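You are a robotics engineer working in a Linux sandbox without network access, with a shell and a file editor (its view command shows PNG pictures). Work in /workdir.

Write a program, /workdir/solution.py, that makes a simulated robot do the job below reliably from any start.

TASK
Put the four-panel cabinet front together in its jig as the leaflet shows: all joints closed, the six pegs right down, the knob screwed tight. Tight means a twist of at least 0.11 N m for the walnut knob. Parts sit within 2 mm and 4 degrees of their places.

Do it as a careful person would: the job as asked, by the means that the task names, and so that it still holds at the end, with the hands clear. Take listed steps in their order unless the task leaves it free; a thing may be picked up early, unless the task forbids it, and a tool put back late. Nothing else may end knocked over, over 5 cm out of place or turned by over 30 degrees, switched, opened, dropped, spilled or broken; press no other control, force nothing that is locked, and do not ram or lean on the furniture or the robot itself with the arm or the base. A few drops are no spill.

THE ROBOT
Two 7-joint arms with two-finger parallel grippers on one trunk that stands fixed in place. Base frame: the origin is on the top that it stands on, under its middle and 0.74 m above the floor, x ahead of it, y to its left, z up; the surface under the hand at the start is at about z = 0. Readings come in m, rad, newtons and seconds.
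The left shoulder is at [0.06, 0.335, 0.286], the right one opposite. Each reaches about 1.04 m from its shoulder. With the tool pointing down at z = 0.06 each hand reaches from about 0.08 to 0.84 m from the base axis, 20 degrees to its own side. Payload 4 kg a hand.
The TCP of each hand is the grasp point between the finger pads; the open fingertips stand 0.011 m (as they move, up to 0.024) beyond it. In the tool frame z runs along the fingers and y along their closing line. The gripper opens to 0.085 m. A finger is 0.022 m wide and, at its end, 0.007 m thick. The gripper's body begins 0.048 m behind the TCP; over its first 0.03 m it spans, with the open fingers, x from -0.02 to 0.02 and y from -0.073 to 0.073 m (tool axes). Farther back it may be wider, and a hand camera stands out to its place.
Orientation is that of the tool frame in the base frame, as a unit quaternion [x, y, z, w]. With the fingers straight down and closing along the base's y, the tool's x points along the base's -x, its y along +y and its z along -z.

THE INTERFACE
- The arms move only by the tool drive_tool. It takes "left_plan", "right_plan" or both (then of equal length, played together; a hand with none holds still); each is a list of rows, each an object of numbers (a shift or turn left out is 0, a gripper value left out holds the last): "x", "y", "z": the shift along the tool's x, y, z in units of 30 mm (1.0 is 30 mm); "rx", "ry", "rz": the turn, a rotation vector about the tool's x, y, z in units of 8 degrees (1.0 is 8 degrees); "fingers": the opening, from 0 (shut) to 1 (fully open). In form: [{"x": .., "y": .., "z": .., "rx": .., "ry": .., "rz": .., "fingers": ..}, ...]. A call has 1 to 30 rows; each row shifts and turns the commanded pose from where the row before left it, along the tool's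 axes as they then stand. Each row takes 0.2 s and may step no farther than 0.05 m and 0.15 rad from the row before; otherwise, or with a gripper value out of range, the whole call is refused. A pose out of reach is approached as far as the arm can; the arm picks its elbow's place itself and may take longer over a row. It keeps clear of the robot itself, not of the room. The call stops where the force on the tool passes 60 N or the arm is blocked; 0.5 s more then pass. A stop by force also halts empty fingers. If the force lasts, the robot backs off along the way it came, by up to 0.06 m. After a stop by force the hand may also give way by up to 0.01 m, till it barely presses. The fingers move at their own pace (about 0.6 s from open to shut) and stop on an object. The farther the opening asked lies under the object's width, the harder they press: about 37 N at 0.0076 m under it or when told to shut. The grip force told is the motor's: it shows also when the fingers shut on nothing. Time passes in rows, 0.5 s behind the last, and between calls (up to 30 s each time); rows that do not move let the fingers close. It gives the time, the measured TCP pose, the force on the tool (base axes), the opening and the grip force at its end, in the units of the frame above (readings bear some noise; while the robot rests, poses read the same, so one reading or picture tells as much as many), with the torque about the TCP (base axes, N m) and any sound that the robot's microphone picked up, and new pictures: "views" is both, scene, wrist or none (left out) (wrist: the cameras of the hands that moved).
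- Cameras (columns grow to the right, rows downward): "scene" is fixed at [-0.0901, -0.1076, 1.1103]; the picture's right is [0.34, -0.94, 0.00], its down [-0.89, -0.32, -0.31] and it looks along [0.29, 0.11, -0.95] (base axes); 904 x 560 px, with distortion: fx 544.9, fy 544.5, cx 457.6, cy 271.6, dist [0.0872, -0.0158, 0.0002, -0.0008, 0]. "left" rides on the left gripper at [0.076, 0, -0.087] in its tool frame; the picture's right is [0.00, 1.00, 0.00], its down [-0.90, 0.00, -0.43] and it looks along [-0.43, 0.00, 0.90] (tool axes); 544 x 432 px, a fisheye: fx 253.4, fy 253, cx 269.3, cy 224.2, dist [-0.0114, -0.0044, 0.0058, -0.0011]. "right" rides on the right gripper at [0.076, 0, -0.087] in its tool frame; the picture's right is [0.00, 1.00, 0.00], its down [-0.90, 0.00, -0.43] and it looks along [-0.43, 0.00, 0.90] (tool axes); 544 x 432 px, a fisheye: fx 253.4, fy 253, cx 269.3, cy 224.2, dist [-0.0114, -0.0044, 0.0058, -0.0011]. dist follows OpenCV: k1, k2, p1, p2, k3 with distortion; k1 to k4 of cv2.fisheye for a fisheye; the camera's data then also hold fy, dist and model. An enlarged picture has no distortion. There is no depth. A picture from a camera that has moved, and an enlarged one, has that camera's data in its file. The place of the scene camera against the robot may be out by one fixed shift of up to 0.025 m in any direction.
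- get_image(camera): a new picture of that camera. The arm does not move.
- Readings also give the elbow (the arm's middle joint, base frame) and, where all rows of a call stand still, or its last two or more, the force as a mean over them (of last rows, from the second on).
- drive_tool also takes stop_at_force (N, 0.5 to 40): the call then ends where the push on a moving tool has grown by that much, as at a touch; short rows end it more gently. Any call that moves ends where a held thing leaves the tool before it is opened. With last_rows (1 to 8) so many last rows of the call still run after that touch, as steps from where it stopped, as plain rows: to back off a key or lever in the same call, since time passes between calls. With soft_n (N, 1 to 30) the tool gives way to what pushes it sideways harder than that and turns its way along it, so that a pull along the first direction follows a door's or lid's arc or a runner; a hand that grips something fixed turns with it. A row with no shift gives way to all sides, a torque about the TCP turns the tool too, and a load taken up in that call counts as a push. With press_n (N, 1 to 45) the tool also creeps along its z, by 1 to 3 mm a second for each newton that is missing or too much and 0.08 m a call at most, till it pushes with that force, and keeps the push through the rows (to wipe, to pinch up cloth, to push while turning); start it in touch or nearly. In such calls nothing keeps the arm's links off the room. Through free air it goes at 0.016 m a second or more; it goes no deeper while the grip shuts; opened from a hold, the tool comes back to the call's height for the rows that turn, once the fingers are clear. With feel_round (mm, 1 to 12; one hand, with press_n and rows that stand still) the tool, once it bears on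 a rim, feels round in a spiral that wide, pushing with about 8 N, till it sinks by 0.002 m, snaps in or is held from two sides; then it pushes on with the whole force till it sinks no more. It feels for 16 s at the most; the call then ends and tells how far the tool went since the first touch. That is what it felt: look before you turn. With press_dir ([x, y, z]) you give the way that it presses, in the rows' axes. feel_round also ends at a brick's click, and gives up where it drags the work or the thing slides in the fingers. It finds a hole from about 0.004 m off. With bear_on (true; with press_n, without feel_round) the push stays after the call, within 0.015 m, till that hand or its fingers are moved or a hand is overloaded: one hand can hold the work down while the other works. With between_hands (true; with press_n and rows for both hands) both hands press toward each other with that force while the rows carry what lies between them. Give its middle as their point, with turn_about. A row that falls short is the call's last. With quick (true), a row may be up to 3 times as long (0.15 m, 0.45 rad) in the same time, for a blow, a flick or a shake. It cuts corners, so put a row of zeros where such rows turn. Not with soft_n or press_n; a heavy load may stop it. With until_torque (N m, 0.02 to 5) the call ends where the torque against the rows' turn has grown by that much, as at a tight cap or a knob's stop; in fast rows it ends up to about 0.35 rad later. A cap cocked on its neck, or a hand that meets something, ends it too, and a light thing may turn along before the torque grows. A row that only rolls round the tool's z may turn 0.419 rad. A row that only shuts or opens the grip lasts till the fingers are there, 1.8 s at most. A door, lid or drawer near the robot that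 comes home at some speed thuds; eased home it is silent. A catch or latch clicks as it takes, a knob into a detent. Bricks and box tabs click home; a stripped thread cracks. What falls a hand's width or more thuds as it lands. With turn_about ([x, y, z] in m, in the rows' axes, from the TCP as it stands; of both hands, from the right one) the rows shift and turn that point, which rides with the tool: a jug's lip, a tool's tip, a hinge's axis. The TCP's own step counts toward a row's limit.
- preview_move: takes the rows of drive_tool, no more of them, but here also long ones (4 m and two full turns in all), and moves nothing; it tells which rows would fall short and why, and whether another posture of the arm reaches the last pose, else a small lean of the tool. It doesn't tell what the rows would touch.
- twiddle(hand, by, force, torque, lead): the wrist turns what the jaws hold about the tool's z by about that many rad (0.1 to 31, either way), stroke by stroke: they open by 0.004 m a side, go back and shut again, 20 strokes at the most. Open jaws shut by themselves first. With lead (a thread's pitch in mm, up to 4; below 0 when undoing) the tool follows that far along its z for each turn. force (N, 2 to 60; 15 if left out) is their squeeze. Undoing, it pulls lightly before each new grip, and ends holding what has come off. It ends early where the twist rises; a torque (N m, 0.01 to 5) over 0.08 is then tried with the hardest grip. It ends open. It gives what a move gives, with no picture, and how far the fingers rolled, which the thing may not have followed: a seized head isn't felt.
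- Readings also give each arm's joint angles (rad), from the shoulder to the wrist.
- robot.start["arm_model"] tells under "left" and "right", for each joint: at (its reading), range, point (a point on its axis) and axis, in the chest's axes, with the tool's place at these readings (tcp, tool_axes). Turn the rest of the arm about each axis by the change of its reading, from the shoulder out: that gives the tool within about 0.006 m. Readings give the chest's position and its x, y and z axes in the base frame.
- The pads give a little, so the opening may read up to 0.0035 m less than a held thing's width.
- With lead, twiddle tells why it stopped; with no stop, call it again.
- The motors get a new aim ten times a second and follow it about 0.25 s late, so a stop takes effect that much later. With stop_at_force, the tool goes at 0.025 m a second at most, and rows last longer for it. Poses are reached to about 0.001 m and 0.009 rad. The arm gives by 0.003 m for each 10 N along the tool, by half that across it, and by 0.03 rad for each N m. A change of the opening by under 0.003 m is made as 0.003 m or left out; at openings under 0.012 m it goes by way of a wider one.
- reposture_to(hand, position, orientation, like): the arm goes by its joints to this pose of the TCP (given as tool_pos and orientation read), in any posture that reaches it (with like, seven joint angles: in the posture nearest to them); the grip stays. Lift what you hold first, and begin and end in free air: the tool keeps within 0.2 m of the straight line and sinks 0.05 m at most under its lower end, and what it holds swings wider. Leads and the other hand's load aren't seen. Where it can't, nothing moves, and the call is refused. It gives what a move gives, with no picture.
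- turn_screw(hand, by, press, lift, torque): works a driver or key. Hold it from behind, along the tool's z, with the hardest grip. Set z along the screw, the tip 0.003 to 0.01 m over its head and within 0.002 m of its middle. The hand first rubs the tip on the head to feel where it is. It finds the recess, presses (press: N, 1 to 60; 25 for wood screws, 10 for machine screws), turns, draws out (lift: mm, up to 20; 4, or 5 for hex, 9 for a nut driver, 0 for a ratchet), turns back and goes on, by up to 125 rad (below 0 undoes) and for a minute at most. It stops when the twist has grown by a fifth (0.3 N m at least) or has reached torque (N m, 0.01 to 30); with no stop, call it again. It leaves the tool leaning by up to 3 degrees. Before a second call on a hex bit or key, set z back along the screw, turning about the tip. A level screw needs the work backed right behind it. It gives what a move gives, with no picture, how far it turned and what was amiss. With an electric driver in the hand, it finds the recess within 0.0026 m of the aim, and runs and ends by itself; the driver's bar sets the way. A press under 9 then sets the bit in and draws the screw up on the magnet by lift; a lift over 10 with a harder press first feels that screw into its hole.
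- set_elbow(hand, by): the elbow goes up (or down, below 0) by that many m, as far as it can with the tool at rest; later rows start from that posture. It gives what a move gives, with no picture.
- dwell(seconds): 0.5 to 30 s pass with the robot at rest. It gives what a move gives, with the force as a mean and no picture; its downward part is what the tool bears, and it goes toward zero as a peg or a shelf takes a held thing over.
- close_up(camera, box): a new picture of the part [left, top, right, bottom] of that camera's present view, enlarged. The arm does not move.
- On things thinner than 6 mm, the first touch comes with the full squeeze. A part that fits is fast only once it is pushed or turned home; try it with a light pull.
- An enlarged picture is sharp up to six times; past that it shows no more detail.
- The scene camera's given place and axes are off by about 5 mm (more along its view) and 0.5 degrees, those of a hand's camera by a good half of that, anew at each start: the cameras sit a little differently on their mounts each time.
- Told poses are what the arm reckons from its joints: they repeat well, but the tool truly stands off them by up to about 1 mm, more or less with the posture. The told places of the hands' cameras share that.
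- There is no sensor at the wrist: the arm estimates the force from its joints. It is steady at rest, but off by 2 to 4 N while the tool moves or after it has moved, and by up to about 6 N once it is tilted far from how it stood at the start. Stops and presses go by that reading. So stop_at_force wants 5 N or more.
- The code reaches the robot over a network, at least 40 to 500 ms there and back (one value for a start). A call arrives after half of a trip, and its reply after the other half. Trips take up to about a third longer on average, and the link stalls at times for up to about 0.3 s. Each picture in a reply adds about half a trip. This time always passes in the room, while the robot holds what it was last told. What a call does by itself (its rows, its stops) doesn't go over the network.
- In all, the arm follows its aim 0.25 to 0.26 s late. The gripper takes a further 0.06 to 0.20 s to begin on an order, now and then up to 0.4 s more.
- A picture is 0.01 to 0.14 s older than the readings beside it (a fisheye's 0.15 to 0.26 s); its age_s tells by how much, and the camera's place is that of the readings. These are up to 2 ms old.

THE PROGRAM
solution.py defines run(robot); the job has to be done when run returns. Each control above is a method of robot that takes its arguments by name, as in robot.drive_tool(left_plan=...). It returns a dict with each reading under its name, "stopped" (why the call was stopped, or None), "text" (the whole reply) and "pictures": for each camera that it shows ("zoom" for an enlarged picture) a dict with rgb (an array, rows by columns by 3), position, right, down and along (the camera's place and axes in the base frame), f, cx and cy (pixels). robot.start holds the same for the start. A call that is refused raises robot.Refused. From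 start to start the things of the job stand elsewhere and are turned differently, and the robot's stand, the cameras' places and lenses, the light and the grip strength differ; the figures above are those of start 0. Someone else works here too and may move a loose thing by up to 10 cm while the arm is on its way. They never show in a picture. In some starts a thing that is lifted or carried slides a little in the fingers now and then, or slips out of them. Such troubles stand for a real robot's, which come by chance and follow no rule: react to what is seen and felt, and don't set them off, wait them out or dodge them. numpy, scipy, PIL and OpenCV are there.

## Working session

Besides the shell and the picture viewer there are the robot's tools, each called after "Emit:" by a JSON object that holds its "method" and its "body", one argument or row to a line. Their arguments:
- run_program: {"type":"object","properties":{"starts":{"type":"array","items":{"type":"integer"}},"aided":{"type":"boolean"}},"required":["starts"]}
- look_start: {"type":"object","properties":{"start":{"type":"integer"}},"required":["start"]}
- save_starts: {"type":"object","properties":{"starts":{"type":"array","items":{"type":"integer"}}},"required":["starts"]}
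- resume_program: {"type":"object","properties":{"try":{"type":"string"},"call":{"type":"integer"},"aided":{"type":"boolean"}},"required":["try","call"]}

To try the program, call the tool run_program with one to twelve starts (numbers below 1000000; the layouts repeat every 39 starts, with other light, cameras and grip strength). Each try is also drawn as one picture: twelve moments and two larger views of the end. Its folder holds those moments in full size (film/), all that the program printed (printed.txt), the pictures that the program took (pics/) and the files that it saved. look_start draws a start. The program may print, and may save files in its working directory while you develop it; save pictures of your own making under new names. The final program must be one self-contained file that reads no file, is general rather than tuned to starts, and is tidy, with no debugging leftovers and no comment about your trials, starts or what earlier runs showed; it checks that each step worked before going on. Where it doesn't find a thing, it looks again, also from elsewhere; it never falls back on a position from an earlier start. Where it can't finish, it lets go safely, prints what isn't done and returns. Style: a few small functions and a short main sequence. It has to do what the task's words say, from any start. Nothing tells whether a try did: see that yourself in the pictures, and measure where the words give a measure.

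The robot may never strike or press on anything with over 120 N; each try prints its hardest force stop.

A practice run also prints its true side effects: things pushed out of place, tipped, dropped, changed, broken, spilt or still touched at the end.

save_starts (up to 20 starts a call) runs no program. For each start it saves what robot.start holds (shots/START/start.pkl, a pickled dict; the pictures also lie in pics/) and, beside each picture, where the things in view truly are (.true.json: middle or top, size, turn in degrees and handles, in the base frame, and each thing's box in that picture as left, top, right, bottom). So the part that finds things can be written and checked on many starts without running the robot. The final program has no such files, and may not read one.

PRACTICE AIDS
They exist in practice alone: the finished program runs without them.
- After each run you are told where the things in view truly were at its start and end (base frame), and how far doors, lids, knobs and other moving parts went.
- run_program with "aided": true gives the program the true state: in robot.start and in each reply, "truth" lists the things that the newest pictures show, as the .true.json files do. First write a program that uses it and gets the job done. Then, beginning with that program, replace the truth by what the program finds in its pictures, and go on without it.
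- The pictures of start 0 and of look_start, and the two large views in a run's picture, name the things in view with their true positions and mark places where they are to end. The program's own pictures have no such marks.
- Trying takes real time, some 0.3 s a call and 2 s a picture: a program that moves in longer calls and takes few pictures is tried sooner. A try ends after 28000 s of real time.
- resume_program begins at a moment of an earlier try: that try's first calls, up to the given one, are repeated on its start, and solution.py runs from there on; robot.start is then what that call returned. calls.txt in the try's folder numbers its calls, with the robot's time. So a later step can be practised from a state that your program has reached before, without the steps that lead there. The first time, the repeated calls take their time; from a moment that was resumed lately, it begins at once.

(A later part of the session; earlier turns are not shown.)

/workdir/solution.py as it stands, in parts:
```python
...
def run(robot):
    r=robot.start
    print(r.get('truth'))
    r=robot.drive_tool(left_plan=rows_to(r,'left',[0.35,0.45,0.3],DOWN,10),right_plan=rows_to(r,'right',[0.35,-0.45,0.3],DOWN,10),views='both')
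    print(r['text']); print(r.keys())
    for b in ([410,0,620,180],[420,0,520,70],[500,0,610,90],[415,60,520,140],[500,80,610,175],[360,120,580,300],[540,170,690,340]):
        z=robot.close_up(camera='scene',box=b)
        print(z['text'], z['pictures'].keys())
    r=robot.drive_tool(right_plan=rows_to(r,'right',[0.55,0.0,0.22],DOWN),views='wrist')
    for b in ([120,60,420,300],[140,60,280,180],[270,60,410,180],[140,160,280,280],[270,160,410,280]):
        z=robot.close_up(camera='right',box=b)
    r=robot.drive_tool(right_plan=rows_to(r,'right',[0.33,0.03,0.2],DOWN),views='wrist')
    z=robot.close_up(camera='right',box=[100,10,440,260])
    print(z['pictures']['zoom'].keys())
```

View /workdir/tmp/m0.jpg

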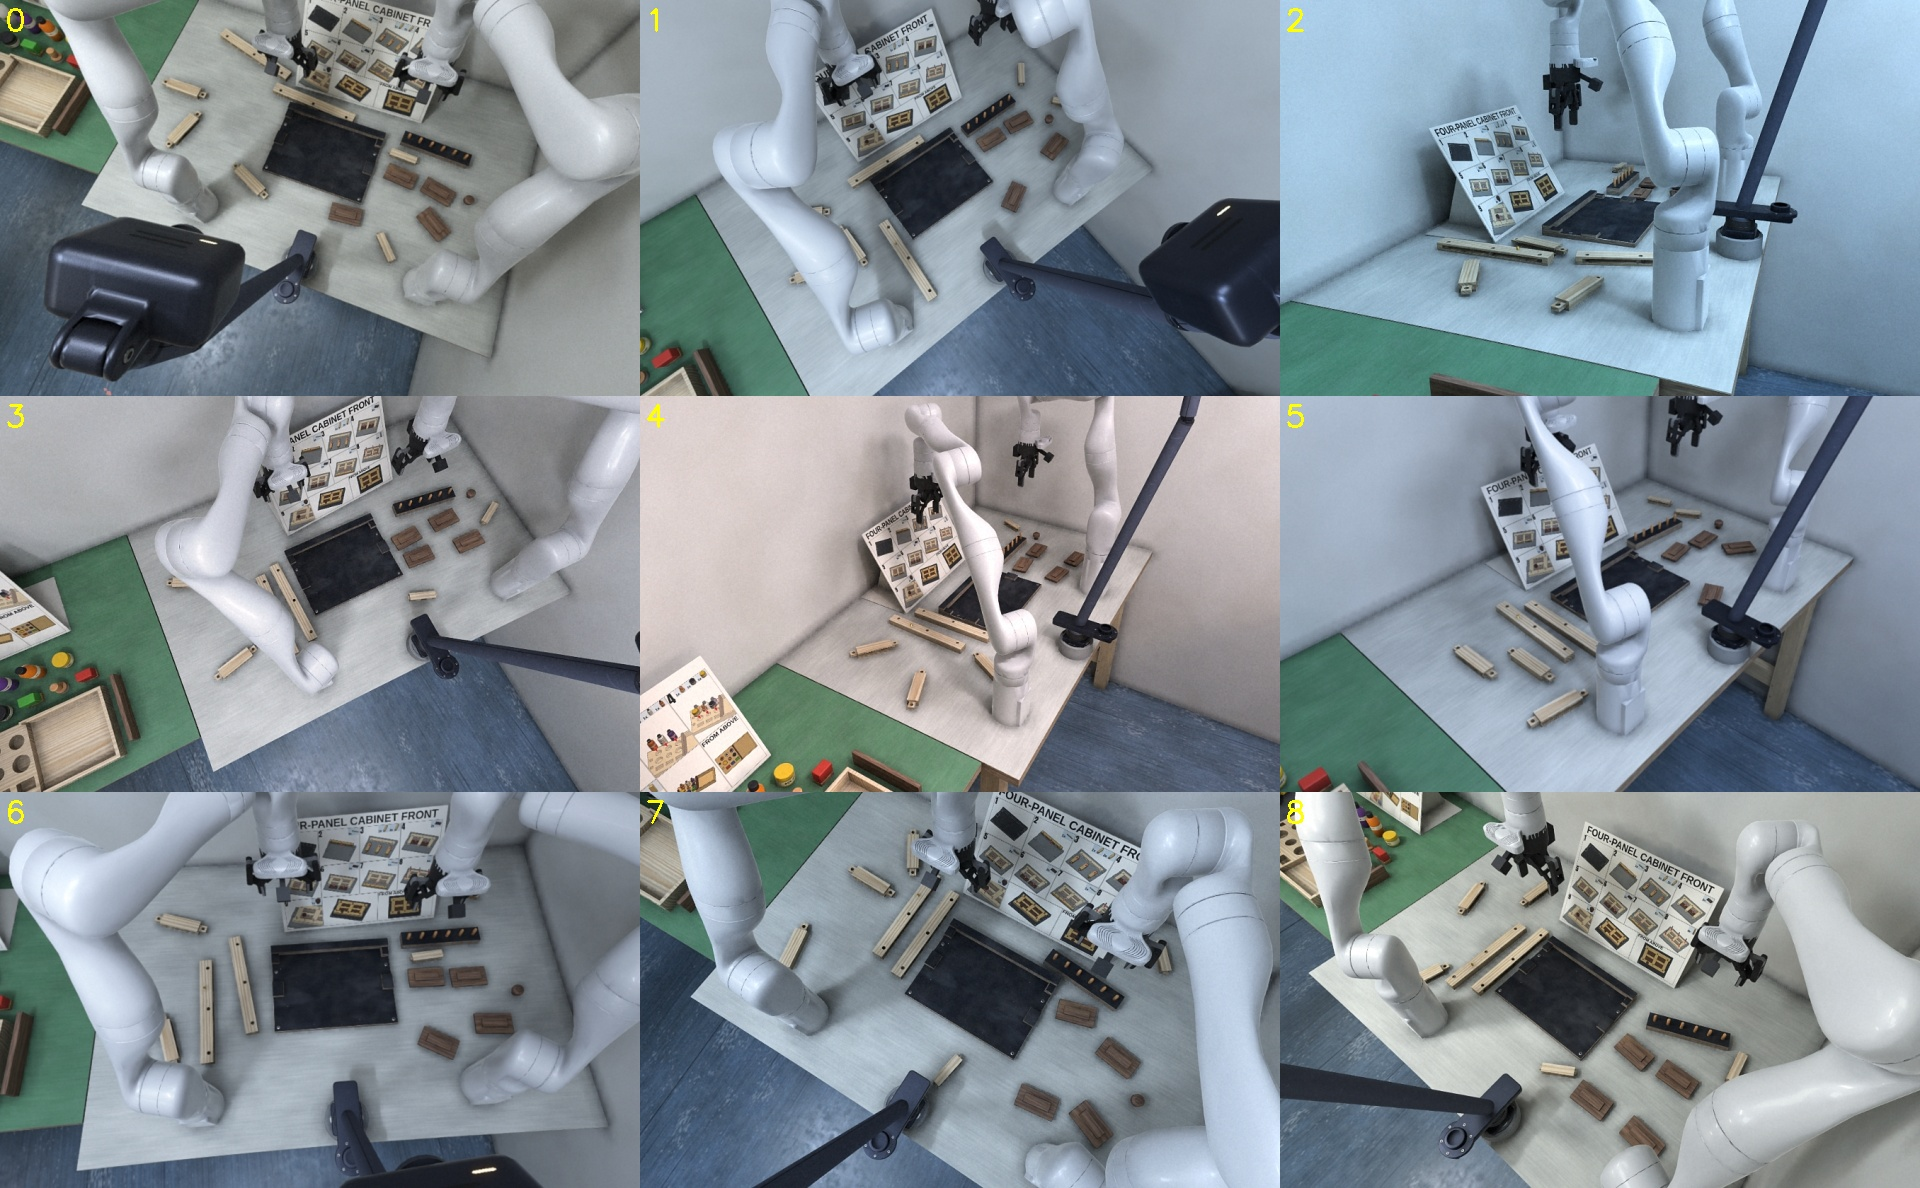

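View /workdir/tmp/m1.jpg

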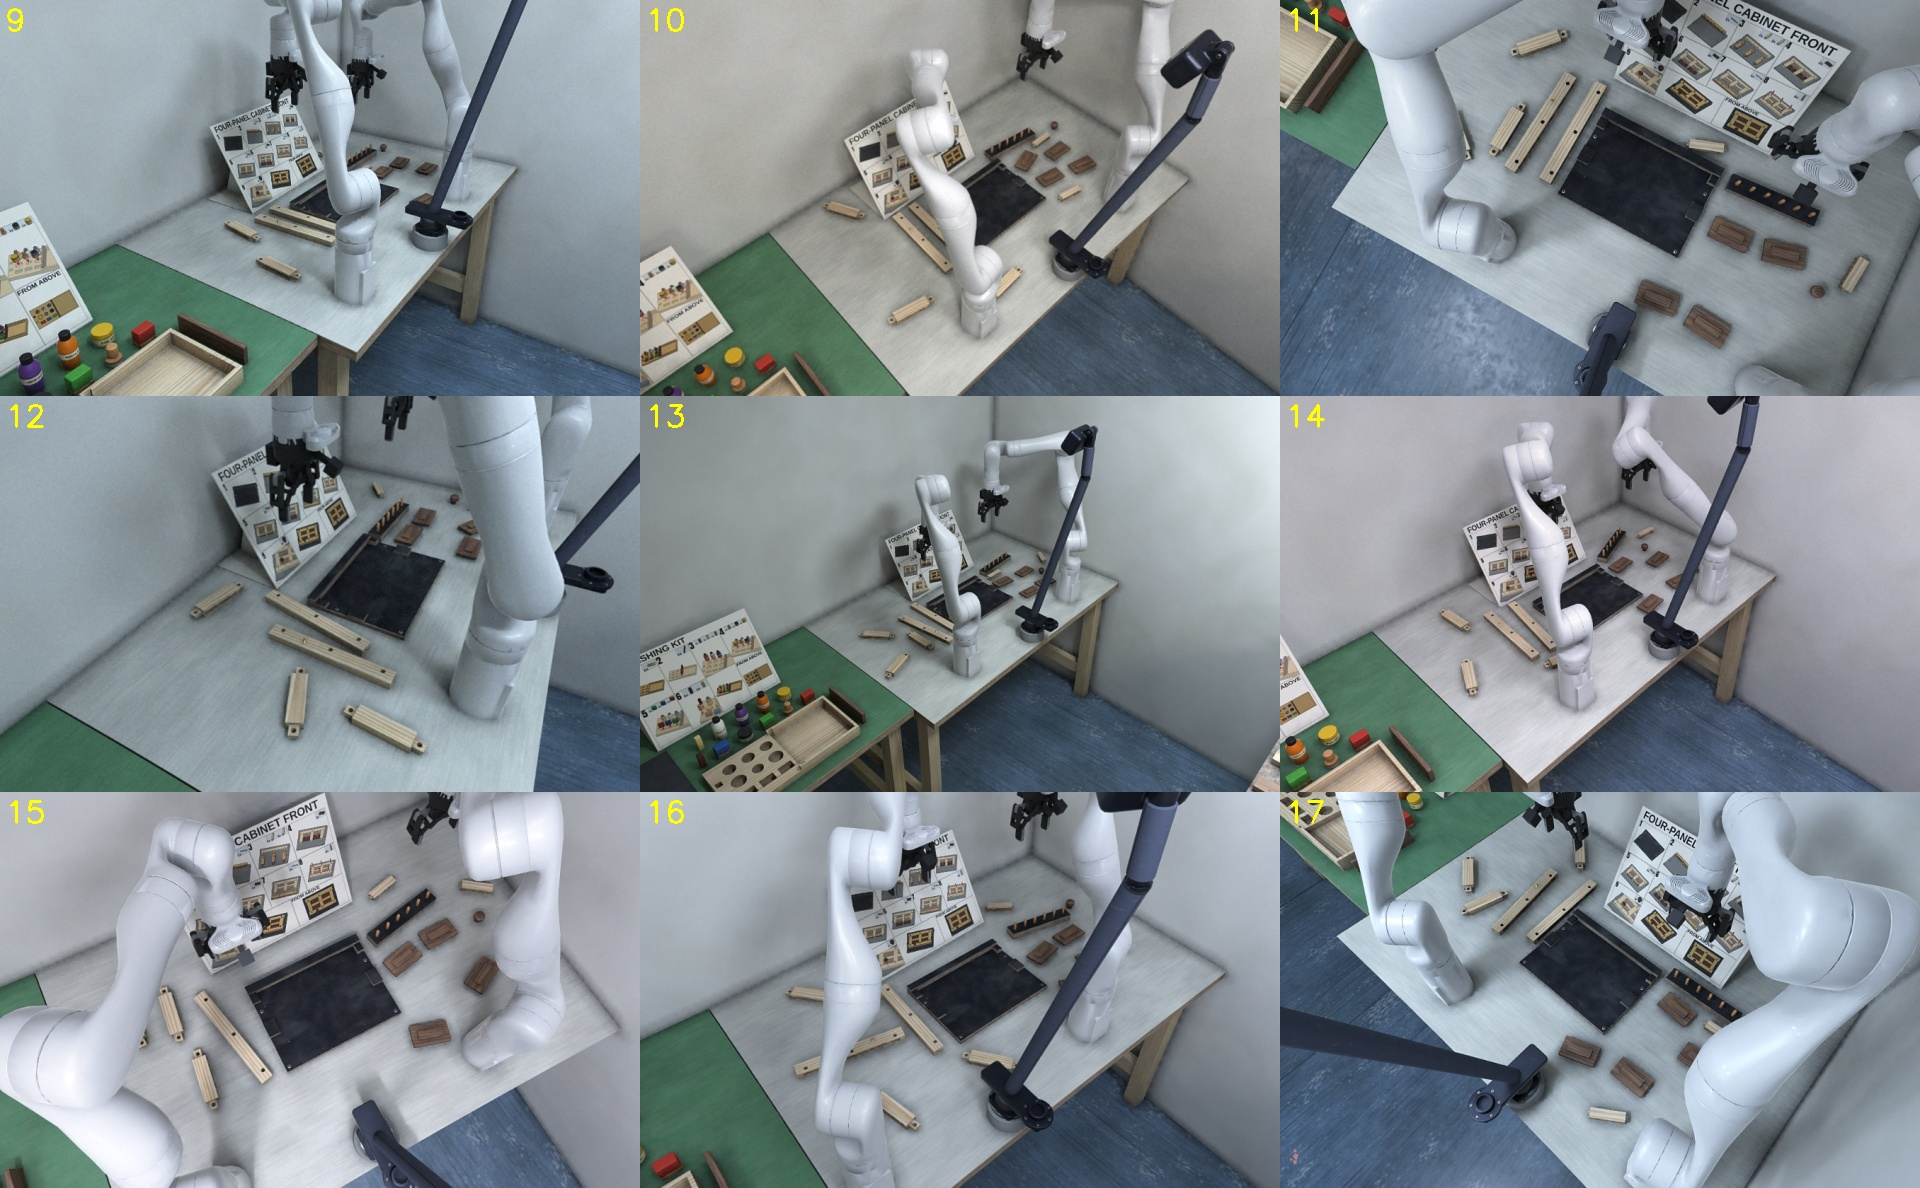

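```bash
cd /workdir; cat > tmp/truth.py <<'EOF'
import json
def truth(s):
    t={}
    for c in ('scene','left','right'):
        for th in json.load(open(f'/workdir/shots/{s}/pics/000_{c}.true.json'))['things']:
            t[(th['name'],tuple(th['centre']))]=th
    return list(t.values())
EOF
python3 - <<'EOF'
import sys; sys.path.insert(0,'tmp')
from truth import truth
import numpy as np, cv2, pickle
from collections import defaultdict
D=defaultdict(list)
ims=[]
for s in range(39):
    im=np.full((190,380,3),255,np.uint8)
    P=lambda x,y:(int(190-y*250),int(180-x*250))
    for th in truth(s):
        D[th['name']].append(th['centre']+[th['yaw']]+th['size'])
        c=np.array(th['centre'][:2]);a=np.radians(th['yaw']);u=np.array([np.cos(a),np.sin(a)]);v=np.array([-u[1],u[0]])
        sx,sy=th['size'][:2]
        pts=[P(*(c+u*sx/2*i+v*sy/2*j)) for i,j in((1,1),(1,-1),(-1,-1),(-1,1))]
        col={'plain stile':(0,0,255),'knob stile':(255,0,0),'end rail':(0,160,0),'double-grooved rail':(0,160,255),'muntin bar':(160,0,160)}.get(th['name'],(0,0,0))
        cv2.polylines(im,[np.array(pts)],True,col)
    for y in(.33,-.33): cv2.circle(im,P(.06,y),12,(128,128,128),-1)
    cv2.circle(im,P(0,0),10,(128,128,128),-1)
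    cv2.putText(im,str(s),(5,20),0,.6,(0,0,0),1); cv2.rectangle(im,(0,0),(379,189),(0,0,0))
    ims.append(im)
ims.append(ims[0]*0)
cv2.imwrite('tmp/lay.png',np.vstack([np.hstack(ims[i*5:i*5+5]) for i in range(8)]))
np.set_printoptions(suppress=True,precision=3,linewidth=200)
for k,v in D.items():
    v=np.array(v); print(k,v.min(0),v.max(0)); print('  yaw',sorted(v[:,3].astype(int).tolist()) if k!='draw peg' else '')
for s in range(39):
    d=pickle.load(open(f'shots/{s}/start.pkl','rb'))
    print(s,d['left_tool_pos'],d['left_orientation'],d['right_tool_pos'],d['right_orientation'],d['chest position'],d['left']['f'],d['left']['rgb'],d['left']['model'],d['scene']['rgb']) if 0 else print(s,d['left_tool_pos'],d['right_tool_pos'],d['right_orientation'],d['chest position'],d['pictures']['left']['f'],d['pictures']['left']['rgb'].shape,d['pictures']['left'].get('model'),d['pictures']['right']['f'])
EOF
```

```text
plain stile [   0.119   -0.213    0.01  -171.       0.276    0.032    0.02 ] [ 0.506  0.352  0.01  13.     0.276  0.032  0.02 ]
  yaw [-171, -163, -158, -94, -91, -88, -12, -11, -10, -9, -6, -5, -3, -2, -2, -1, -1, -1, -1, 0, 0, 0, 0, 0, 0, 0, 1, 1, 2, 2, 2, 3, 4, 5, 9, 11, 11, 13, 13]
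knob stile [   0.115    0.017    0.014 -179.       0.276    0.032    0.028] [  0.589   0.527   0.014 179.      0.276   0.032   0.028]
  yaw [-179, -177, -173, -107, -103, -99, -85, -83, -53, -15, -5, -4, -4, -4, -3, -2, -2, -2, -2, -2, -2, -2, -1, -1, 0, 0, 0, 1, 2, 2, 2, 4, 6, 8, 21, 84, 176, 176, 179]
end rail [   0.088   -0.061    0.01  -178.       0.032    0.146    0.02 ] [  0.646   0.611   0.01  178.      0.032   0.146   0.02 ]
  yaw [-178, -176, -166, -157, -154, -152, -148, -147, -139, -122, -118, -111, -107, -104, -103, -96, -95, -93, -92, -92, -90, -90, -90, -89, -88, -86, -85, -85, -84, -84, -83, -79, -74, -71, -66, -65, -30, -30, -21, -12, -9, -8, -7, 0, 6, 15, 18, 21, 22, 58, 75, 76, 77, 80, 86, 90, 90, 93, 94, 97, 102, 103, 103, 103, 117, 118, 122, 123, 124, 126, 131, 140, 141, 151, 163, 166, 170, 178]
double-grooved rail [   0.178    0.141    0.01  -175.       0.032    0.146    0.02 ] [  0.652   0.572   0.01  169.      0.032   0.146   0.02 ]
  yaw [-175, -172, -167, -158, -125, -116, -100, -99, -99, -96, -94, -93, -89, -86, -56, -52, -45, -39, -11, -8, -7, 0, 41, 50, 56, 64, 74, 88, 89, 90, 123, 129, 130, 134, 150, 155, 156, 162, 169]
muntin bar [   0.083   -0.685    0.01  -178.       0.093    0.022    0.02 ] [  0.649   0.017   0.01  174.      0.093   0.022   0.02 ]
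  yaw [-178, -163, -148, -144, -141, -138, -132, -131, -125, -124, -111, -109, -108, -106, -100, -98, -97, -97, -96, -96, -95, -93, -93, -90, -89, -88, -86, -86, -84, -76, -70, -65, -58, -53, -53, -38, -38, -37, -25, -24, -18, -11, -10, 7, 9, 11, 24, 42, 45, 45, 52, 54, 55, 58, 58, 71, 74, 75, 76, 82, 83, 86, 89, 89, 95, 103, 112, 113, 116, 119, 120, 122, 124, 144, 155, 160, 172, 174]
raised panel [   0.117   -0.58     0.01  -127.       0.093    0.053    0.019] [ 0.404 -0.041  0.01  17.     0.093  0.053  0.019]
  yaw [-127, -127, -124, -123, -122, -121, -119, -119, -118, -117, -114, -113, -113, -113, -111, -109, -108, -107, -107, -106, -106, -106, -105, -103, -103, -102, -102, -102, -102, -101, -101, -100, -100, -99, -99, -99, -98, -98, -98, -98, -97, -97, -97, -97, -96, -95, -95, -95, -95, -95, -95, -94, -94, -94, -94, -94, -94, -94, -93, -93, -93, -93, -92, -92, -92, -92, -92, -92, -91, -91, -91, -91, -90, -90, -90, -90, -90, -90, -90, -90, -90, -90, -90, -90, -90, -89, -89, -89, -89, -89, -89, -89, -89, -89, -89, -88, -88, -88, -88, -88, -88, -88, -87, -87, -87, -87, -87, -87, -87, -86, -86, -85, -85, -84, -84, -84, -84, -83, -83, -83, -83, -83, -82, -82, -81, -81, -81, -81, -80, -80, -80, -78, -78, -77, -76, -75, -74, -73, -73, -72, -71, -70, -70, -69, -68, -68, -68, -68, -67, -67, -67, -64, -64, -62, -59, 17]
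draw peg [   0.409   -0.58     0.029 -111.       0.008    0.008    0.042] [  0.544  -0.091   0.029 -68.      0.008   0.008   0.042]
  yaw 
0 [0.4243, 0.1776, 0.2641] [0.4343, -0.1507, 0.3203] [0.0, 1.0, 0.001, -0.002] [-0.0, 0.0002, 0.2858] 253.4 (432, 544, 3) fisheye 253.4
1 [0.5402, 0.0579, 0.3156] [0.5198, -0.3548, 0.2599] [0.0, 1.0, -0.001, 0.002] [0.0001, -0.0, 0.2857] 253.4 (432, 544, 3) fisheye 253.4
2 [0.4524, -0.0835, 0.2527] [0.422, -0.6229, 0.2996] [0.0, 1.0, 0.0, 0.0] [-0.0001, 0.0001, 0.2857] 253.4 (432, 544, 3) fisheye 253.4
3 [0.5004, 0.2117, 0.3005] [0.4354, -0.1474, 0.273] [0.0, 1.0, 0.0, 0.0] [-0.0, 0.0, 0.2857] 253.4 (432, 544, 3) fisheye 253.4
4 [0.5428, -0.028, 0.3095] [0.4118, -0.4852, 0.2853] [0.0, 1.0, 0.0, 0.001] [0.0002, 0.0001, 0.2856] 253.4 (432, 544, 3) fisheye 253.4
5 [0.5384, 0.0721, 0.3091] [0.3667, -0.2778, 0.3276] [0.001, 1.0, 0.0, 0.001] [-0.0001, 0.0001, 0.2858] 253.4 (432, 544, 3) fisheye 253.4
6 [0.4497, 0.0976, 0.304] [0.406, -0.218, 0.279] [0.002, 1.0, 0.0, 0.001] [-0.0, -0.0, 0.2858] 253.4 (432, 544, 3) fisheye 253.4
7 [0.439, 0.1365, 0.2756] [0.4186, -0.1904, 0.3422] [0.0, 1.0, 0.0, 0.001] [-0.0, 0.0002, 0.2859] 253.4 (432, 544, 3) fisheye 253.4
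8 [0.4079, 0.2123, 0.3112] [0.4955, -0.2235, 0.2603] [0.003, 1.0, 0.0, 0.0] [0.0001, -0.0, 0.2857] 253.4 (432, 544, 3) fisheye 253.4
9 [0.4537, 0.0735, 0.354] [0.4755, -0.4083, 0.2541] [0.001, 1.0, 0.002, 0.001] [0.0001, -0.0002, 0.2856] 253.4 (432, 544, 3) fisheye 253.4
10 [0.428, 0.1681, 0.3069] [0.4565, -0.2949, 0.3358] [0.001, 1.0, 0.0, -0.001] [-0.0, 0.0, 0.2859] 253.4 (432, 544, 3) fisheye 253.4
11 [0.4979, 0.2189, 0.3113] [0.437, -0.1435, 0.3033] [0.001, 1.0, 0.001, 0.0] [-0.0, -0.0002, 0.2859] 253.4 (432, 544, 3) fisheye 253.4
12 [0.484, 0.2471, 0.2459] [0.4324, -0.1568, 0.2822] [0.0, 1.0, -0.001, 0.001] [-0.0001, -0.0, 0.2858] 253.4 (432, 544, 3) fisheye 253.4
13 [0.4415, 0.1287, 0.2694] [0.4705, -0.2722, 0.2872] [0.001, 1.0, 0.0, 0.0] [0.0001, 0.0, 0.2858] 253.4 (432, 544, 3) fisheye 253.4
14 [0.4513, 0.0876, 0.2992] [0.4263, -0.3374, 0.3126] [0.0, 1.0, 0.0, 0.001] [0.0001, -0.0, 0.2859] 253.4 (432, 544, 3) fisheye 253.4
15 [0.4519, 0.0866, 0.2825] [0.5009, -0.4096, 0.2665] [0.0, 1.0, 0.0, 0.001] [0.0003, 0.0002, 0.2858] 253.4 (432, 544, 3) fisheye 253.4
16 [0.454, -0.075, 0.3541] [0.4538, -0.4773, 0.3453] [0.001, 1.0, 0.0, 0.001] [0.0001, -0.0, 0.2858] 253.4 (432, 544, 3) fisheye 253.4
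17 [0.4605, 0.2883, 0.2739] [0.4489, -0.0984, 0.279] [0.001, 1.0, 0.0, 0.0] [-0.0, -0.0001, 0.2857] 253.4 (432, 544, 3) fisheye 253.4
18 [0.4519, 0.0842, 0.2638] [0.5184, -0.3638, 0.2859] [0.001, 1.0, 0.0, 0.001] [-0.0002, 0.0001, 0.2859] 253.4 (432, 544, 3) fisheye 253.4
19 [0.3922, 0.2407, 0.2947] [0.4312, -0.1599, 0.2523] [0.0, 1.0, -0.002, 0.001] [0.0001, -0.0, 0.2858] 253.4 (432, 544, 3) fisheye 253.4
20 [0.4535, -0.0757, 0.354] [0.4301, -0.5792, 0.319] [0.0, 1.0, 0.0, 0.0] [0.0001, 0.0001, 0.286] 253.4 (432, 544, 3) fisheye 253.4
21 [0.4465, 0.1098, 0.2849] [0.374, -0.2675, 0.3491] [0.0, 1.0, 0.0, 0.0] [0.0001, 0.0, 0.2857] 253.4 (432, 544, 3) fisheye 253.4
22 [0.376, -0.0212, 0.2775] [0.4683, -0.5797, 0.277] [0.0, 1.0, 0.0, 0.0] [-0.0, 0.0, 0.286] 253.4 (432, 544, 3) fisheye 253.4
23 [0.448, 0.1039, 0.307] [0.4331, -0.3273, 0.2628] [0.0, 1.0, 0.0, -0.001] [0.0001, 0.0001, 0.2856] 253.4 (432, 544, 3) fisheye 253.4
24 [0.4281, 0.1673, 0.3168] [0.5391, -0.2459, 0.2447] [0.001, 1.0, 0.001, 0.0] [-0.0, 0.0, 0.2856] 253.4 (432, 544, 3) fisheye 253.4
25 [0.4371, 0.143, 0.2797] [0.4882, -0.2376, 0.3178] [-0.001, 1.0, -0.001, 0.001] [-0.0001, -0.0001, 0.2858] 253.4 (432, 544, 3) fisheye 253.4
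26 [0.5406, 0.0519, 0.3047] [0.3736, -0.2691, 0.3376] [0.0, 1.0, 0.0, 0.001] [0.0, -0.0001, 0.2859] 253.4 (432, 544, 3) fisheye 253.4
27 [0.4481, 0.1034, 0.2916] [0.4471, -0.3102, 0.3287] [0.001, 1.0, 0.0, 0.001] [0.0, 0.0, 0.2857] 253.4 (432, 544, 3) fisheye 253.4
28 [0.5428, 0.0286, 0.2929] [0.535, -0.4983, 0.2583] [-0.002, 1.0, 0.0, 0.001] [-0.0, 0.0002, 0.2856] 253.4 (432, 544, 3) fisheye 253.4
29 [0.4909, 0.2335, 0.3069] [0.4482, -0.1019, 0.2714] [0.0, 1.0, 0.0, 0.0] [-0.0001, -0.0, 0.2857] 253.4 (432, 544, 3) fisheye 253.4
30 [0.5157, 0.1725, 0.2496] [0.4762, -0.262, 0.3241] [0.001, 1.0, 0.0, 0.0] [0.0001, 0.0, 0.2857] 253.4 (432, 544, 3) fisheye 253.4
31 [0.5078, 0.2864, 0.3172] [0.3639, -0.0919, 0.3457] [0.0, 1.0, 0.0, 0.0] [-0.0, -0.0001, 0.2858] 253.4 (432, 544, 3) fisheye 253.4
32 [0.544, 0.0077, 0.3181] [0.3653, -0.2793, 0.3541] [0.0, 1.0, 0.0, 0.001] [-0.0001, 0.0002, 0.2857] 253.4 (432, 544, 3) fisheye 253.4
33 [0.4499, 0.0969, 0.309] [0.4153, -0.3512, 0.3348] [0.0, 1.0, 0.0, 0.002] [0.0, -0.0, 0.2857] 253.4 (432, 544, 3) fisheye 253.4
34 [0.5891, 0.0764, 0.2535] [0.4046, -0.364, 0.3] [0.002, 1.0, 0.0, 0.001] [0.0, 0.0, 0.2858] 253.4 (432, 544, 3) fisheye 253.4
35 [0.44, 0.1339, 0.3291] [0.4843, -0.248, 0.2682] [0.002, 1.0, 0.001, 0.001] [0.0001, -0.0, 0.2857] 253.4 (432, 544, 3) fisheye 253.4
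36 [0.4375, 0.1412, 0.3484] [0.5099, -0.3955, 0.2807] [0.0, 1.0, 0.0, 0.0] [0.0, -0.0001, 0.2858] 253.4 (432, 544, 3) fisheye 253.4
37 [0.4437, 0.1218, 0.3303] [0.5309, -0.2912, 0.2741] [0.001, 1.0, 0.0, 0.0] [0.0001, 0.0001, 0.2858] 253.4 (432, 544, 3) fisheye 253.4
38 [0.365, 0.0919, 0.3531] [0.4295, -0.3322, 0.2859] [0.001, 1.0, 0.0, 0.0] [0.0001, -0.0001, 0.2858] 253.4 (432, 544, 3) fisheye 253.4
```

View /workdir/tmp/lay.png

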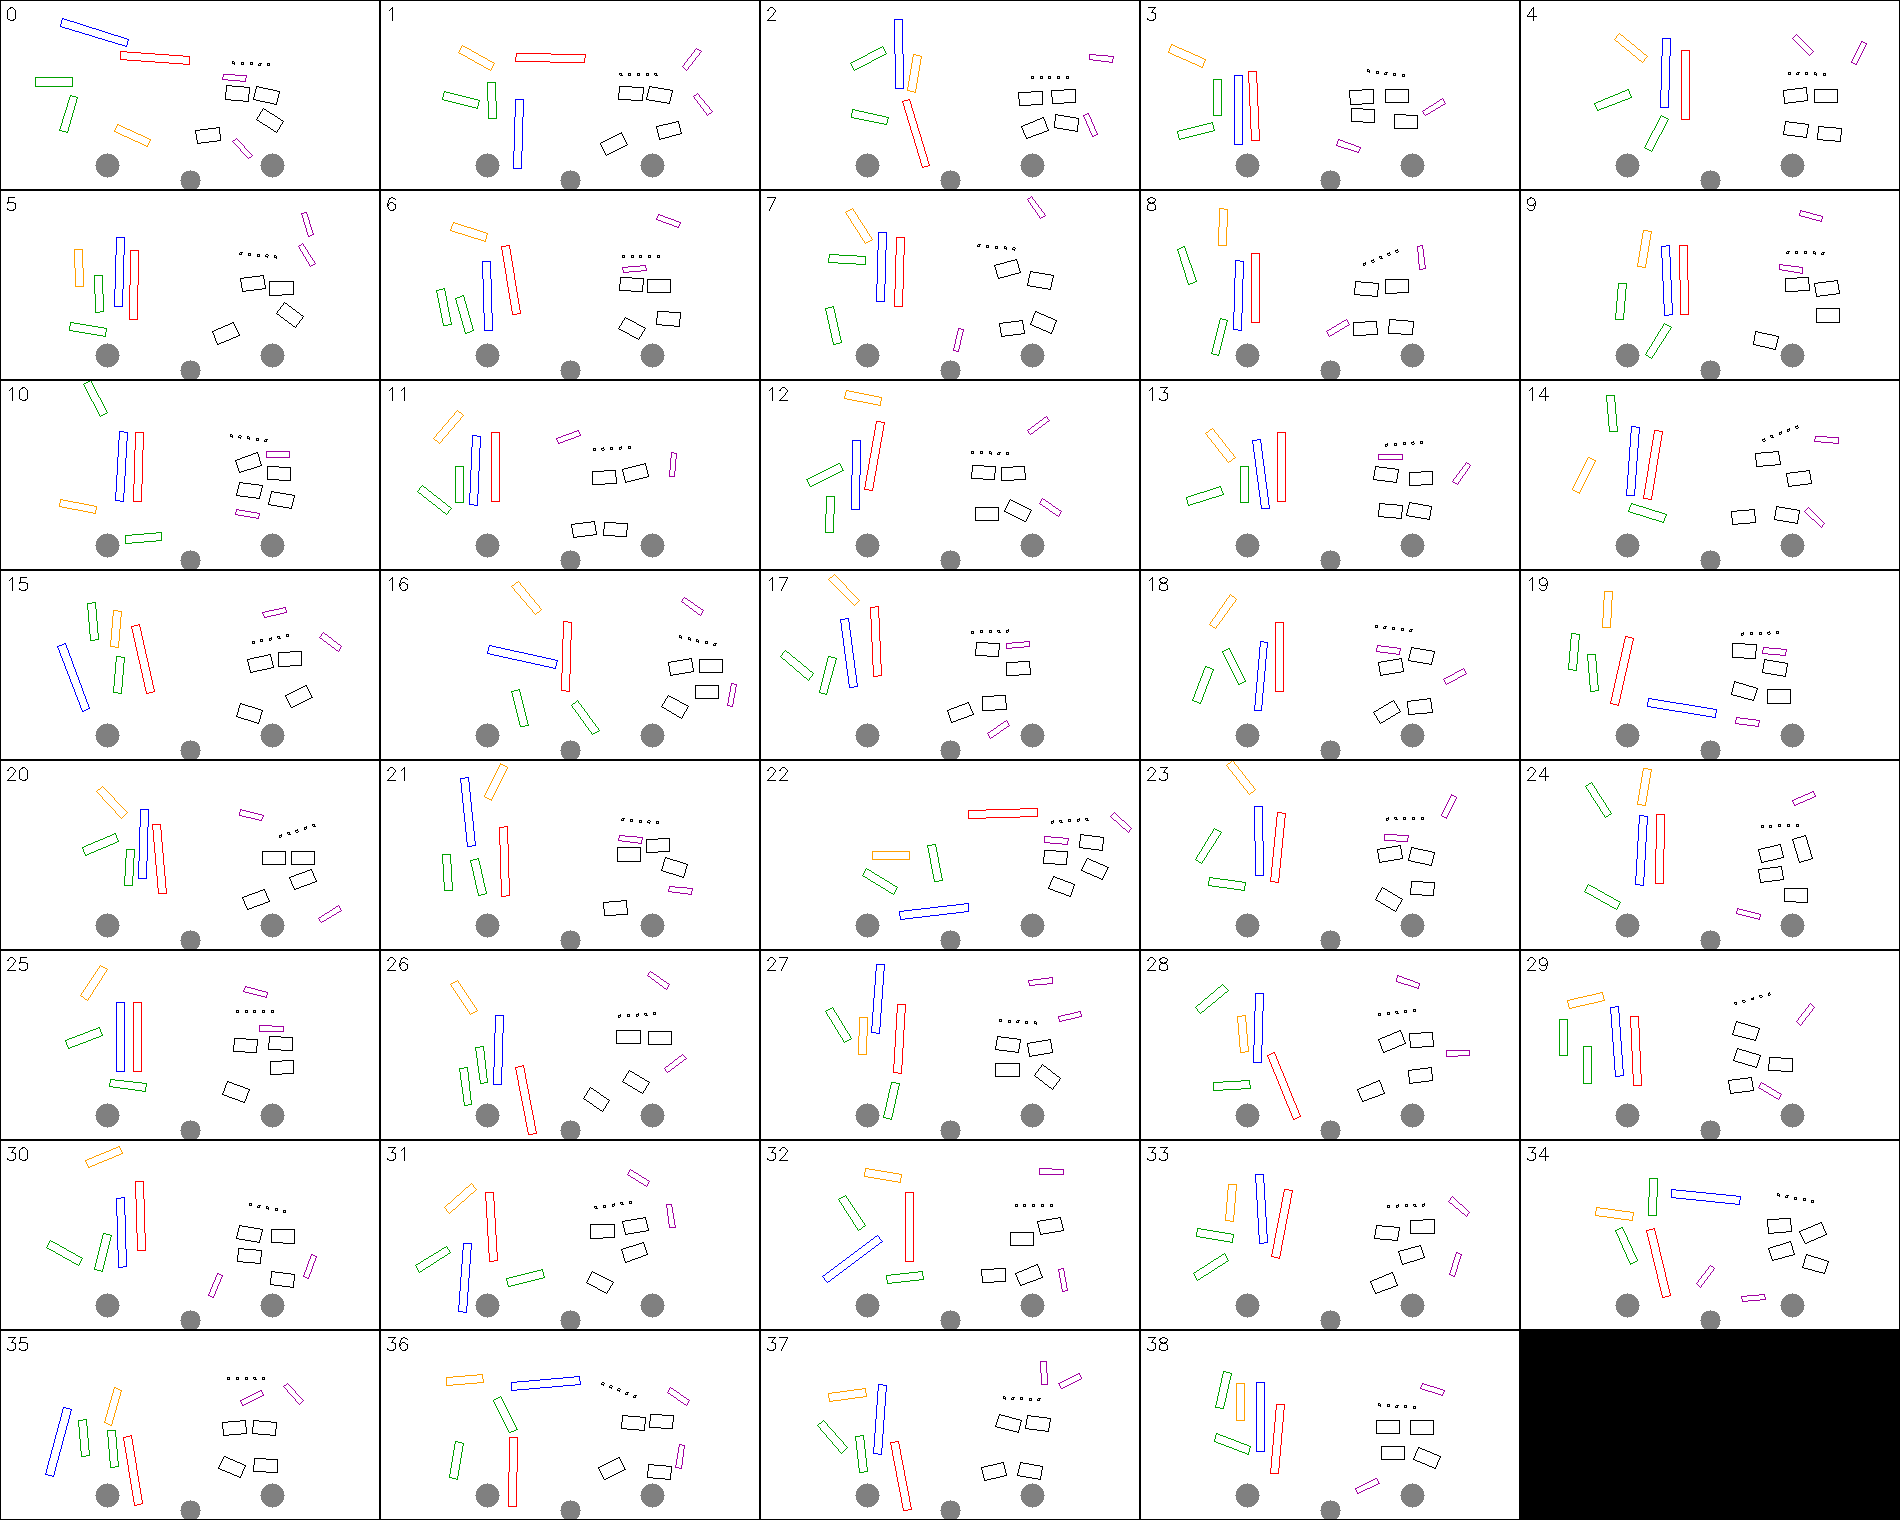

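```bash
cd /workdir
cat > solution.py <<'EOF'
import numpy as np, cv2
from scipy.spatial.transform import Rotation as R
from scipy.optimize import least_squares

def rows_to(r, hand, pos, rot, n=None):
    p0=np.array(r[hand+'_tool_pos']); R0=R.from_quat(r[hand+'_orientation'])
    d=np.array(pos)-p0; rv=(R0.inv()*rot).as_rotvec()
    n=n or int(max(1,np.ceil(np.linalg.norm(d)/0.04),np.ceil(np.linalg.norm(rv)/0.14)))
    rows=[]
    for i in range(n):
        Ri=R0*R.from_rotvec(rv*i/n)
        s=Ri.inv().apply(d/n)/0.03; t=np.degrees(rv/n)/8
        rows.append(dict(x=s[0],y=s[1],z=s[2],rx=t[0],ry=t[1],rz=t[2]))
    return rows
DOWN=R.from_quat([0,1,0,0])
def fk(robot,hand,q):
    m=robot.start['arm_model'][hand]
    Rm=np.eye(3);t=np.zeros(3)
    for a,p,d in zip(m['axis'],m['point'],np.array(q)-m['at']):
        a=np.array(a)/np.linalg.norm(a); Rj=cv2.Rodrigues(a*d)[0]
        t=t+Rm@(p-Rj@p); Rm=Rm@Rj
    return Rm@m['tcp']+t+robot.start['chest position'], Rm@np.array(m['tool_axes']).T
def ik(robot,hand,pos,rot):
    best=None
    s=1 if hand=='left' else -1
    for j7 in(-2,0,2):
        az=np.arctan2(pos[1]-s*.33,pos[0]-.06)
        q0=np.array([-s*az,0.5,0,1.5,0,1.2,j7])
        def res(q):
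            p,M=fk(robot,hand,q)
            return np.r_[(p-pos)*10,R.from_matrix(M.T@rot.as_matrix()).as_rotvec()*3,0.05*q[2]]
        rg=np.array(robot.start['arm_model'][hand]['range'])
        o=least_squares(res,np.clip(q0,rg[:,0]+.05,rg[:,1]-.05),bounds=(rg[:,0]+.02,rg[:,1]-.02))
        if best is None or o.cost<best.cost: best=o
    return best.x,best.cost
def go(robot,hand,pos,rot):
    q,c=ik(robot,hand,np.array(pos),rot)
    try:
        r=robot.reposture_to(hand=hand,position=list(map(float,pos)),orientation=rot.as_quat().tolist(),like=q.tolist())
    except robot.Refused as e:
        print('refused',pos,q.round(2),c,e); return None
    print(hand,np.round(pos,3),q.round(2),round(c,5),r[hand+'_joint angles'],r[hand+'_tool_pos'],r['clock'],r['stopped'])
    return r
def yaw(a): return R.from_euler('z',a,degrees=True)*DOWN
def proj(pic,P):
    v=np.array([pic['right'],pic['down'],pic['along']])@(np.array(P)-pic['position'])
    th=np.arctan2(np.hypot(*v[:2]),v[2]);k=pic['dist'];td=th*(1+k[0]*th**2+k[1]*th**4+k[2]*th**6+k[3]*th**8)
    u=v[:2]/np.hypot(*v[:2])*td
    return np.array([pic['cx']+pic['f']*u[0],pic['cy']+pic['fy']*u[1]])
def look(robot,hand,P,a,h,half,tilt=0,back=0.0):
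    rot=yaw(a)*R.from_euler('y',tilt,degrees=True)
    # point the camera ray that is 15 degrees off the tool axis at P
    d=rot.apply([-np.sin(np.radians(back)),0,np.cos(np.radians(back))])
    pos=np.array(P)-d*h-rot.apply([0.076,0,-0.087])
    r=go(robot,hand,pos,rot)
    if r is None: return
    pic=robot.get_image(camera=hand)['pictures'][hand]
    u=proj(pic,P); w=half/h*253
    z=robot.close_up(camera=hand,box=[int(max(0,u[0]-w)),int(max(0,u[1]-w*.8)),int(min(544,u[0]+w)),int(min(432,u[1]+w*.8))])
    print(z['text'],z['pictures']['zoom']['rgb'].shape,[ (t['name'],t['centre'],t['size'],t['yaw']) for t in z['truth'] if t['name'] not in('plain stile','knob stile','end rail','double-grooved rail','muntin bar','raised panel','draw peg')])
def run(robot):
    r=robot.start
    r=go(robot,'left',[0.35,0.35,0.25],yaw(0)); print(r['text'])
    look(robot,'right',[0.33,0.04,0.01],0,0.30,0.2)
    look(robot,'right',[0.33,0.04,0.01],0,0.30,0.2,back=25)
    look(robot,'right',[0.33,0.04,0.01],90,0.30,0.2,back=25)
    look(robot,'right',[0.36,-0.18,0.01],0,0.2,0.08)
    look(robot,'right',[0.36,-0.18,0.01],0,0.22,0.08,back=40)
    look(robot,'right',[0.36,-0.18,0.01],-90,0.22,0.08,back=40)
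    look(robot,'right',[0.465,-0.26,0.03],0,0.25,0.12,back=40)
    look(robot,'right',[0.335,-0.39,0.01],-60,0.25,0.04,back=42)
    go(robot,'right',[0.35,-0.25,0.25],yaw(0))
    look(robot,'left',[0.392,0.544,0.01],0,0.2,0.09)
    look(robot,'left',[0.392,0.544,0.01],0,0.22,0.09,back=42)
    look(robot,'left',[0.392,0.544,0.01],90,0.22,0.06,back=42)
    look(robot,'left',[0.392,0.544,0.01],170,0.22,0.09,back=42)
    look(robot,'left',[0.589,0.383,0.01],-17,0.3,0.15)
    look(robot,'left',[0.589,0.383,0.01],-17,0.3,0.15,back=42)
    look(robot,'left',[0.487,0.14,0.01],-4,0.35,0.15,back=42)
EOF
```

```text
(no output)
```

Emit:
{"method": "run_program", "body": {
  "starts": [0],
  "aided": true
}}

```text
start 0: the program ran to its end; ended at 145 s after 47 calls; force stops 0; side effects: none; picture: runs/004_start0/film.png
truly, at the start (base frame, m): plain stile middle [0.487, 0.14, 0.01], turned -94.0 degrees; knob stile middle [0.589, 0.383, 0.014], turned -107.0 degrees; end rail middle [0.263, 0.485, 0.01], turned -107.0 degrees; double-grooved rail middle [0.178, 0.229, 0.01], turned 155.0 degrees; end rail middle [0.392, 0.544, 0.01], turned 0.0 degrees; muntin bar middle [0.409, -0.178, 0.01], turned -93.0 degrees; raised panel middle [0.346, -0.189, 0.01], turned -95.0 degrees; raised panel middle [0.178, -0.073, 0.01], turned -84.0 degrees; muntin bar middle [0.126, -0.21, 0.01], turned -138.0 degrees; raised panel middle [0.337, -0.306, 0.01], turned -103.0 degrees; raised panel middle [0.238, -0.32, 0.01], turned -123.0 degrees; draw peg middle [0.468, -0.175, 0.029], turned -93.0 degrees; draw peg middle [0.467, -0.21, 0.029], turned -93.0 degrees; draw peg middle [0.465, -0.245, 0.029], turned -93.0 degrees; draw peg middle [0.463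, -0.28, 0.029], turned -93.0 degrees; draw peg middle [0.462, -0.315, 0.029], turned -93.0 degrees
truly, at the end (base frame, m): plain stile middle [0.487, 0.14, 0.01], turned -94.0 degrees; knob stile middle [0.589, 0.383, 0.014], turned -107.0 degrees; end rail middle [0.263, 0.485, 0.01], turned -107.0 degrees; double-grooved rail middle [0.178, 0.229, 0.01], turned 155.0 degrees; end rail middle [0.392, 0.544, 0.01], turned 0.0 degrees; muntin bar middle [0.409, -0.178, 0.01], turned -93.0 degrees; raised panel middle [0.346, -0.189, 0.01], turned -95.0 degrees; raised panel middle [0.178, -0.073, 0.01], turned -84.0 degrees; muntin bar middle [0.126, -0.21, 0.01], turned -138.0 degrees; raised panel middle [0.337, -0.306, 0.01], turned -103.0 degrees; raised panel middle [0.238, -0.32, 0.01], turned -123.0 degrees; draw peg middle [0.468, -0.175, 0.029], turned -93.0 degrees; draw peg middle [0.467, -0.21, 0.029], turned -93.0 degrees; draw peg middle [0.465, -0.245, 0.029], turned -93.0 degrees; draw peg middle [0.463, -0.28, 0.029], turned -93.0 degrees; draw peg middle [0.462, -0.315, 0.029], turned -93.0 degrees
.01, 0.454, 2.567] [0.294, -0.1799, 0.0915] 59.0 None
2.51 times; it has an f, cx and cy of its own (544, 544, 3) []
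right [ 0.36  -0.115  0.092] [0.62 0.47 0.   2.07 0.   0.6  0.95] 0.0 [0.656, 0.473, 0.049, 2.066, -0.035, 0.606, 0.984] [0.3597, -0.1147, 0.0914] 65.7 None
2.51 times; it has an f, cx and cy of its own (544, 544, 3) []
right [ 0.38  -0.26   0.135] [ 0.21  0.31 -0.    2.14  0.    0.69  2.93] 0.0 [0.14, 0.312, -0.086, 2.142, 0.037, 0.689, 2.89] [0.3799, -0.2602, 0.1343] 73.5 None
1.72 times; it has an f, cx and cy of its own (544, 544, 3) []
right [ 0.289 -0.311  0.109] [ 0.08  0.21 -0.    2.46  0.    0.48  2.02] 0.0 [0.063, 0.204, -0.019, 2.461, 0.01, 0.475, 2.004] [0.2891, -0.3106, 0.1093] 78.3 None
6.26 times; it has an f, cx and cy of its own (544, 544, 3) []
right [ 0.35 -0.25  0.25] [ 0.26  0.05 -0.    2.    0.    1.09  2.88] 0.0 [0.12, 0.058, -0.148, 1.998, 0.007, 1.086, 2.869] [0.3499, -0.25, 0.2501] 83.2 None
left [0.468 0.544 0.123] [-0.49  0.57  0.    1.73 -0.    0.85 -2.66] 0.0 [-0.45, 0.565, 0.056, 1.733, -0.04, 0.843, -2.615] [0.4682, 0.545, 0.1222] 86.0 None
1.63 times; it has an f, cx and cy of its own (544, 544, 3) []
left [0.321 0.544 0.086] [-0.69  0.44  0.    2.17 -0.    0.53 -2.45] 0.0 [-0.696, 0.435, -0.003, 2.176, 0.003, 0.529, -2.457] [0.3204, 0.5444, 0.0873] 89.3 None
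2.12 times; it has an f, cx and cy of its own (544, 544, 3) []
left [0.392 0.473 0.086] [-0.41  0.47 -0.    2.1  -0.    0.57  1.98] 0.0 [-0.403, 0.473, 0.009, 2.098, -0.009, 0.569, 1.988] [0.3921, 0.4727, 0.0862] 104.3 None
3.48 times; it has an f, cx and cy of its own (544, 544, 3) []
left [0.462 0.532 0.086] [-0.47  0.61  0.    1.81 -0.    0.73  0.64] 0.0 [-0.468, 0.611, 0.003, 1.801, -0.009, 0.733, 0.654] [0.4619, 0.5317, 0.0865] 110.3 None
2.11 times; it has an f, cx and cy of its own (544, 544, 3) []
left [0.662 0.361 0.223] [-0.05  0.77  0.    0.98 -0.    1.39 -2.79] 0.0 [-0.03, 0.768, 0.049, 0.984, -0.033, 1.389, -2.772] [0.6612, 0.3605, 0.2226] 122.3 None
1.37 times; it has an f, cx and cy of its own (544, 544, 3) []
left [0.47  0.419 0.146] [-0.22  0.45  0.    1.84 -0.    0.84 -2.63] 0.0 [-0.18, 0.45, 0.052, 1.85, -0.03, 0.84, -2.597] [0.4694, 0.4195, 0.1459] 126.7 None
1.59 times; it has an f, cx and cy of its own (544, 544, 3) []
left [0.329 0.151 0.183] [ 0.58  0.2  -0.    2.08 -0.    0.86  2.63] 0.0 [0.583, 0.201, 0.0, 2.082, 0.0, 0.855, 2.623] [0.3288, 0.1509, 0.183] 143.9 None
1.99 times; it has an f, cx and cy of its own (544, 544, 3) []
```

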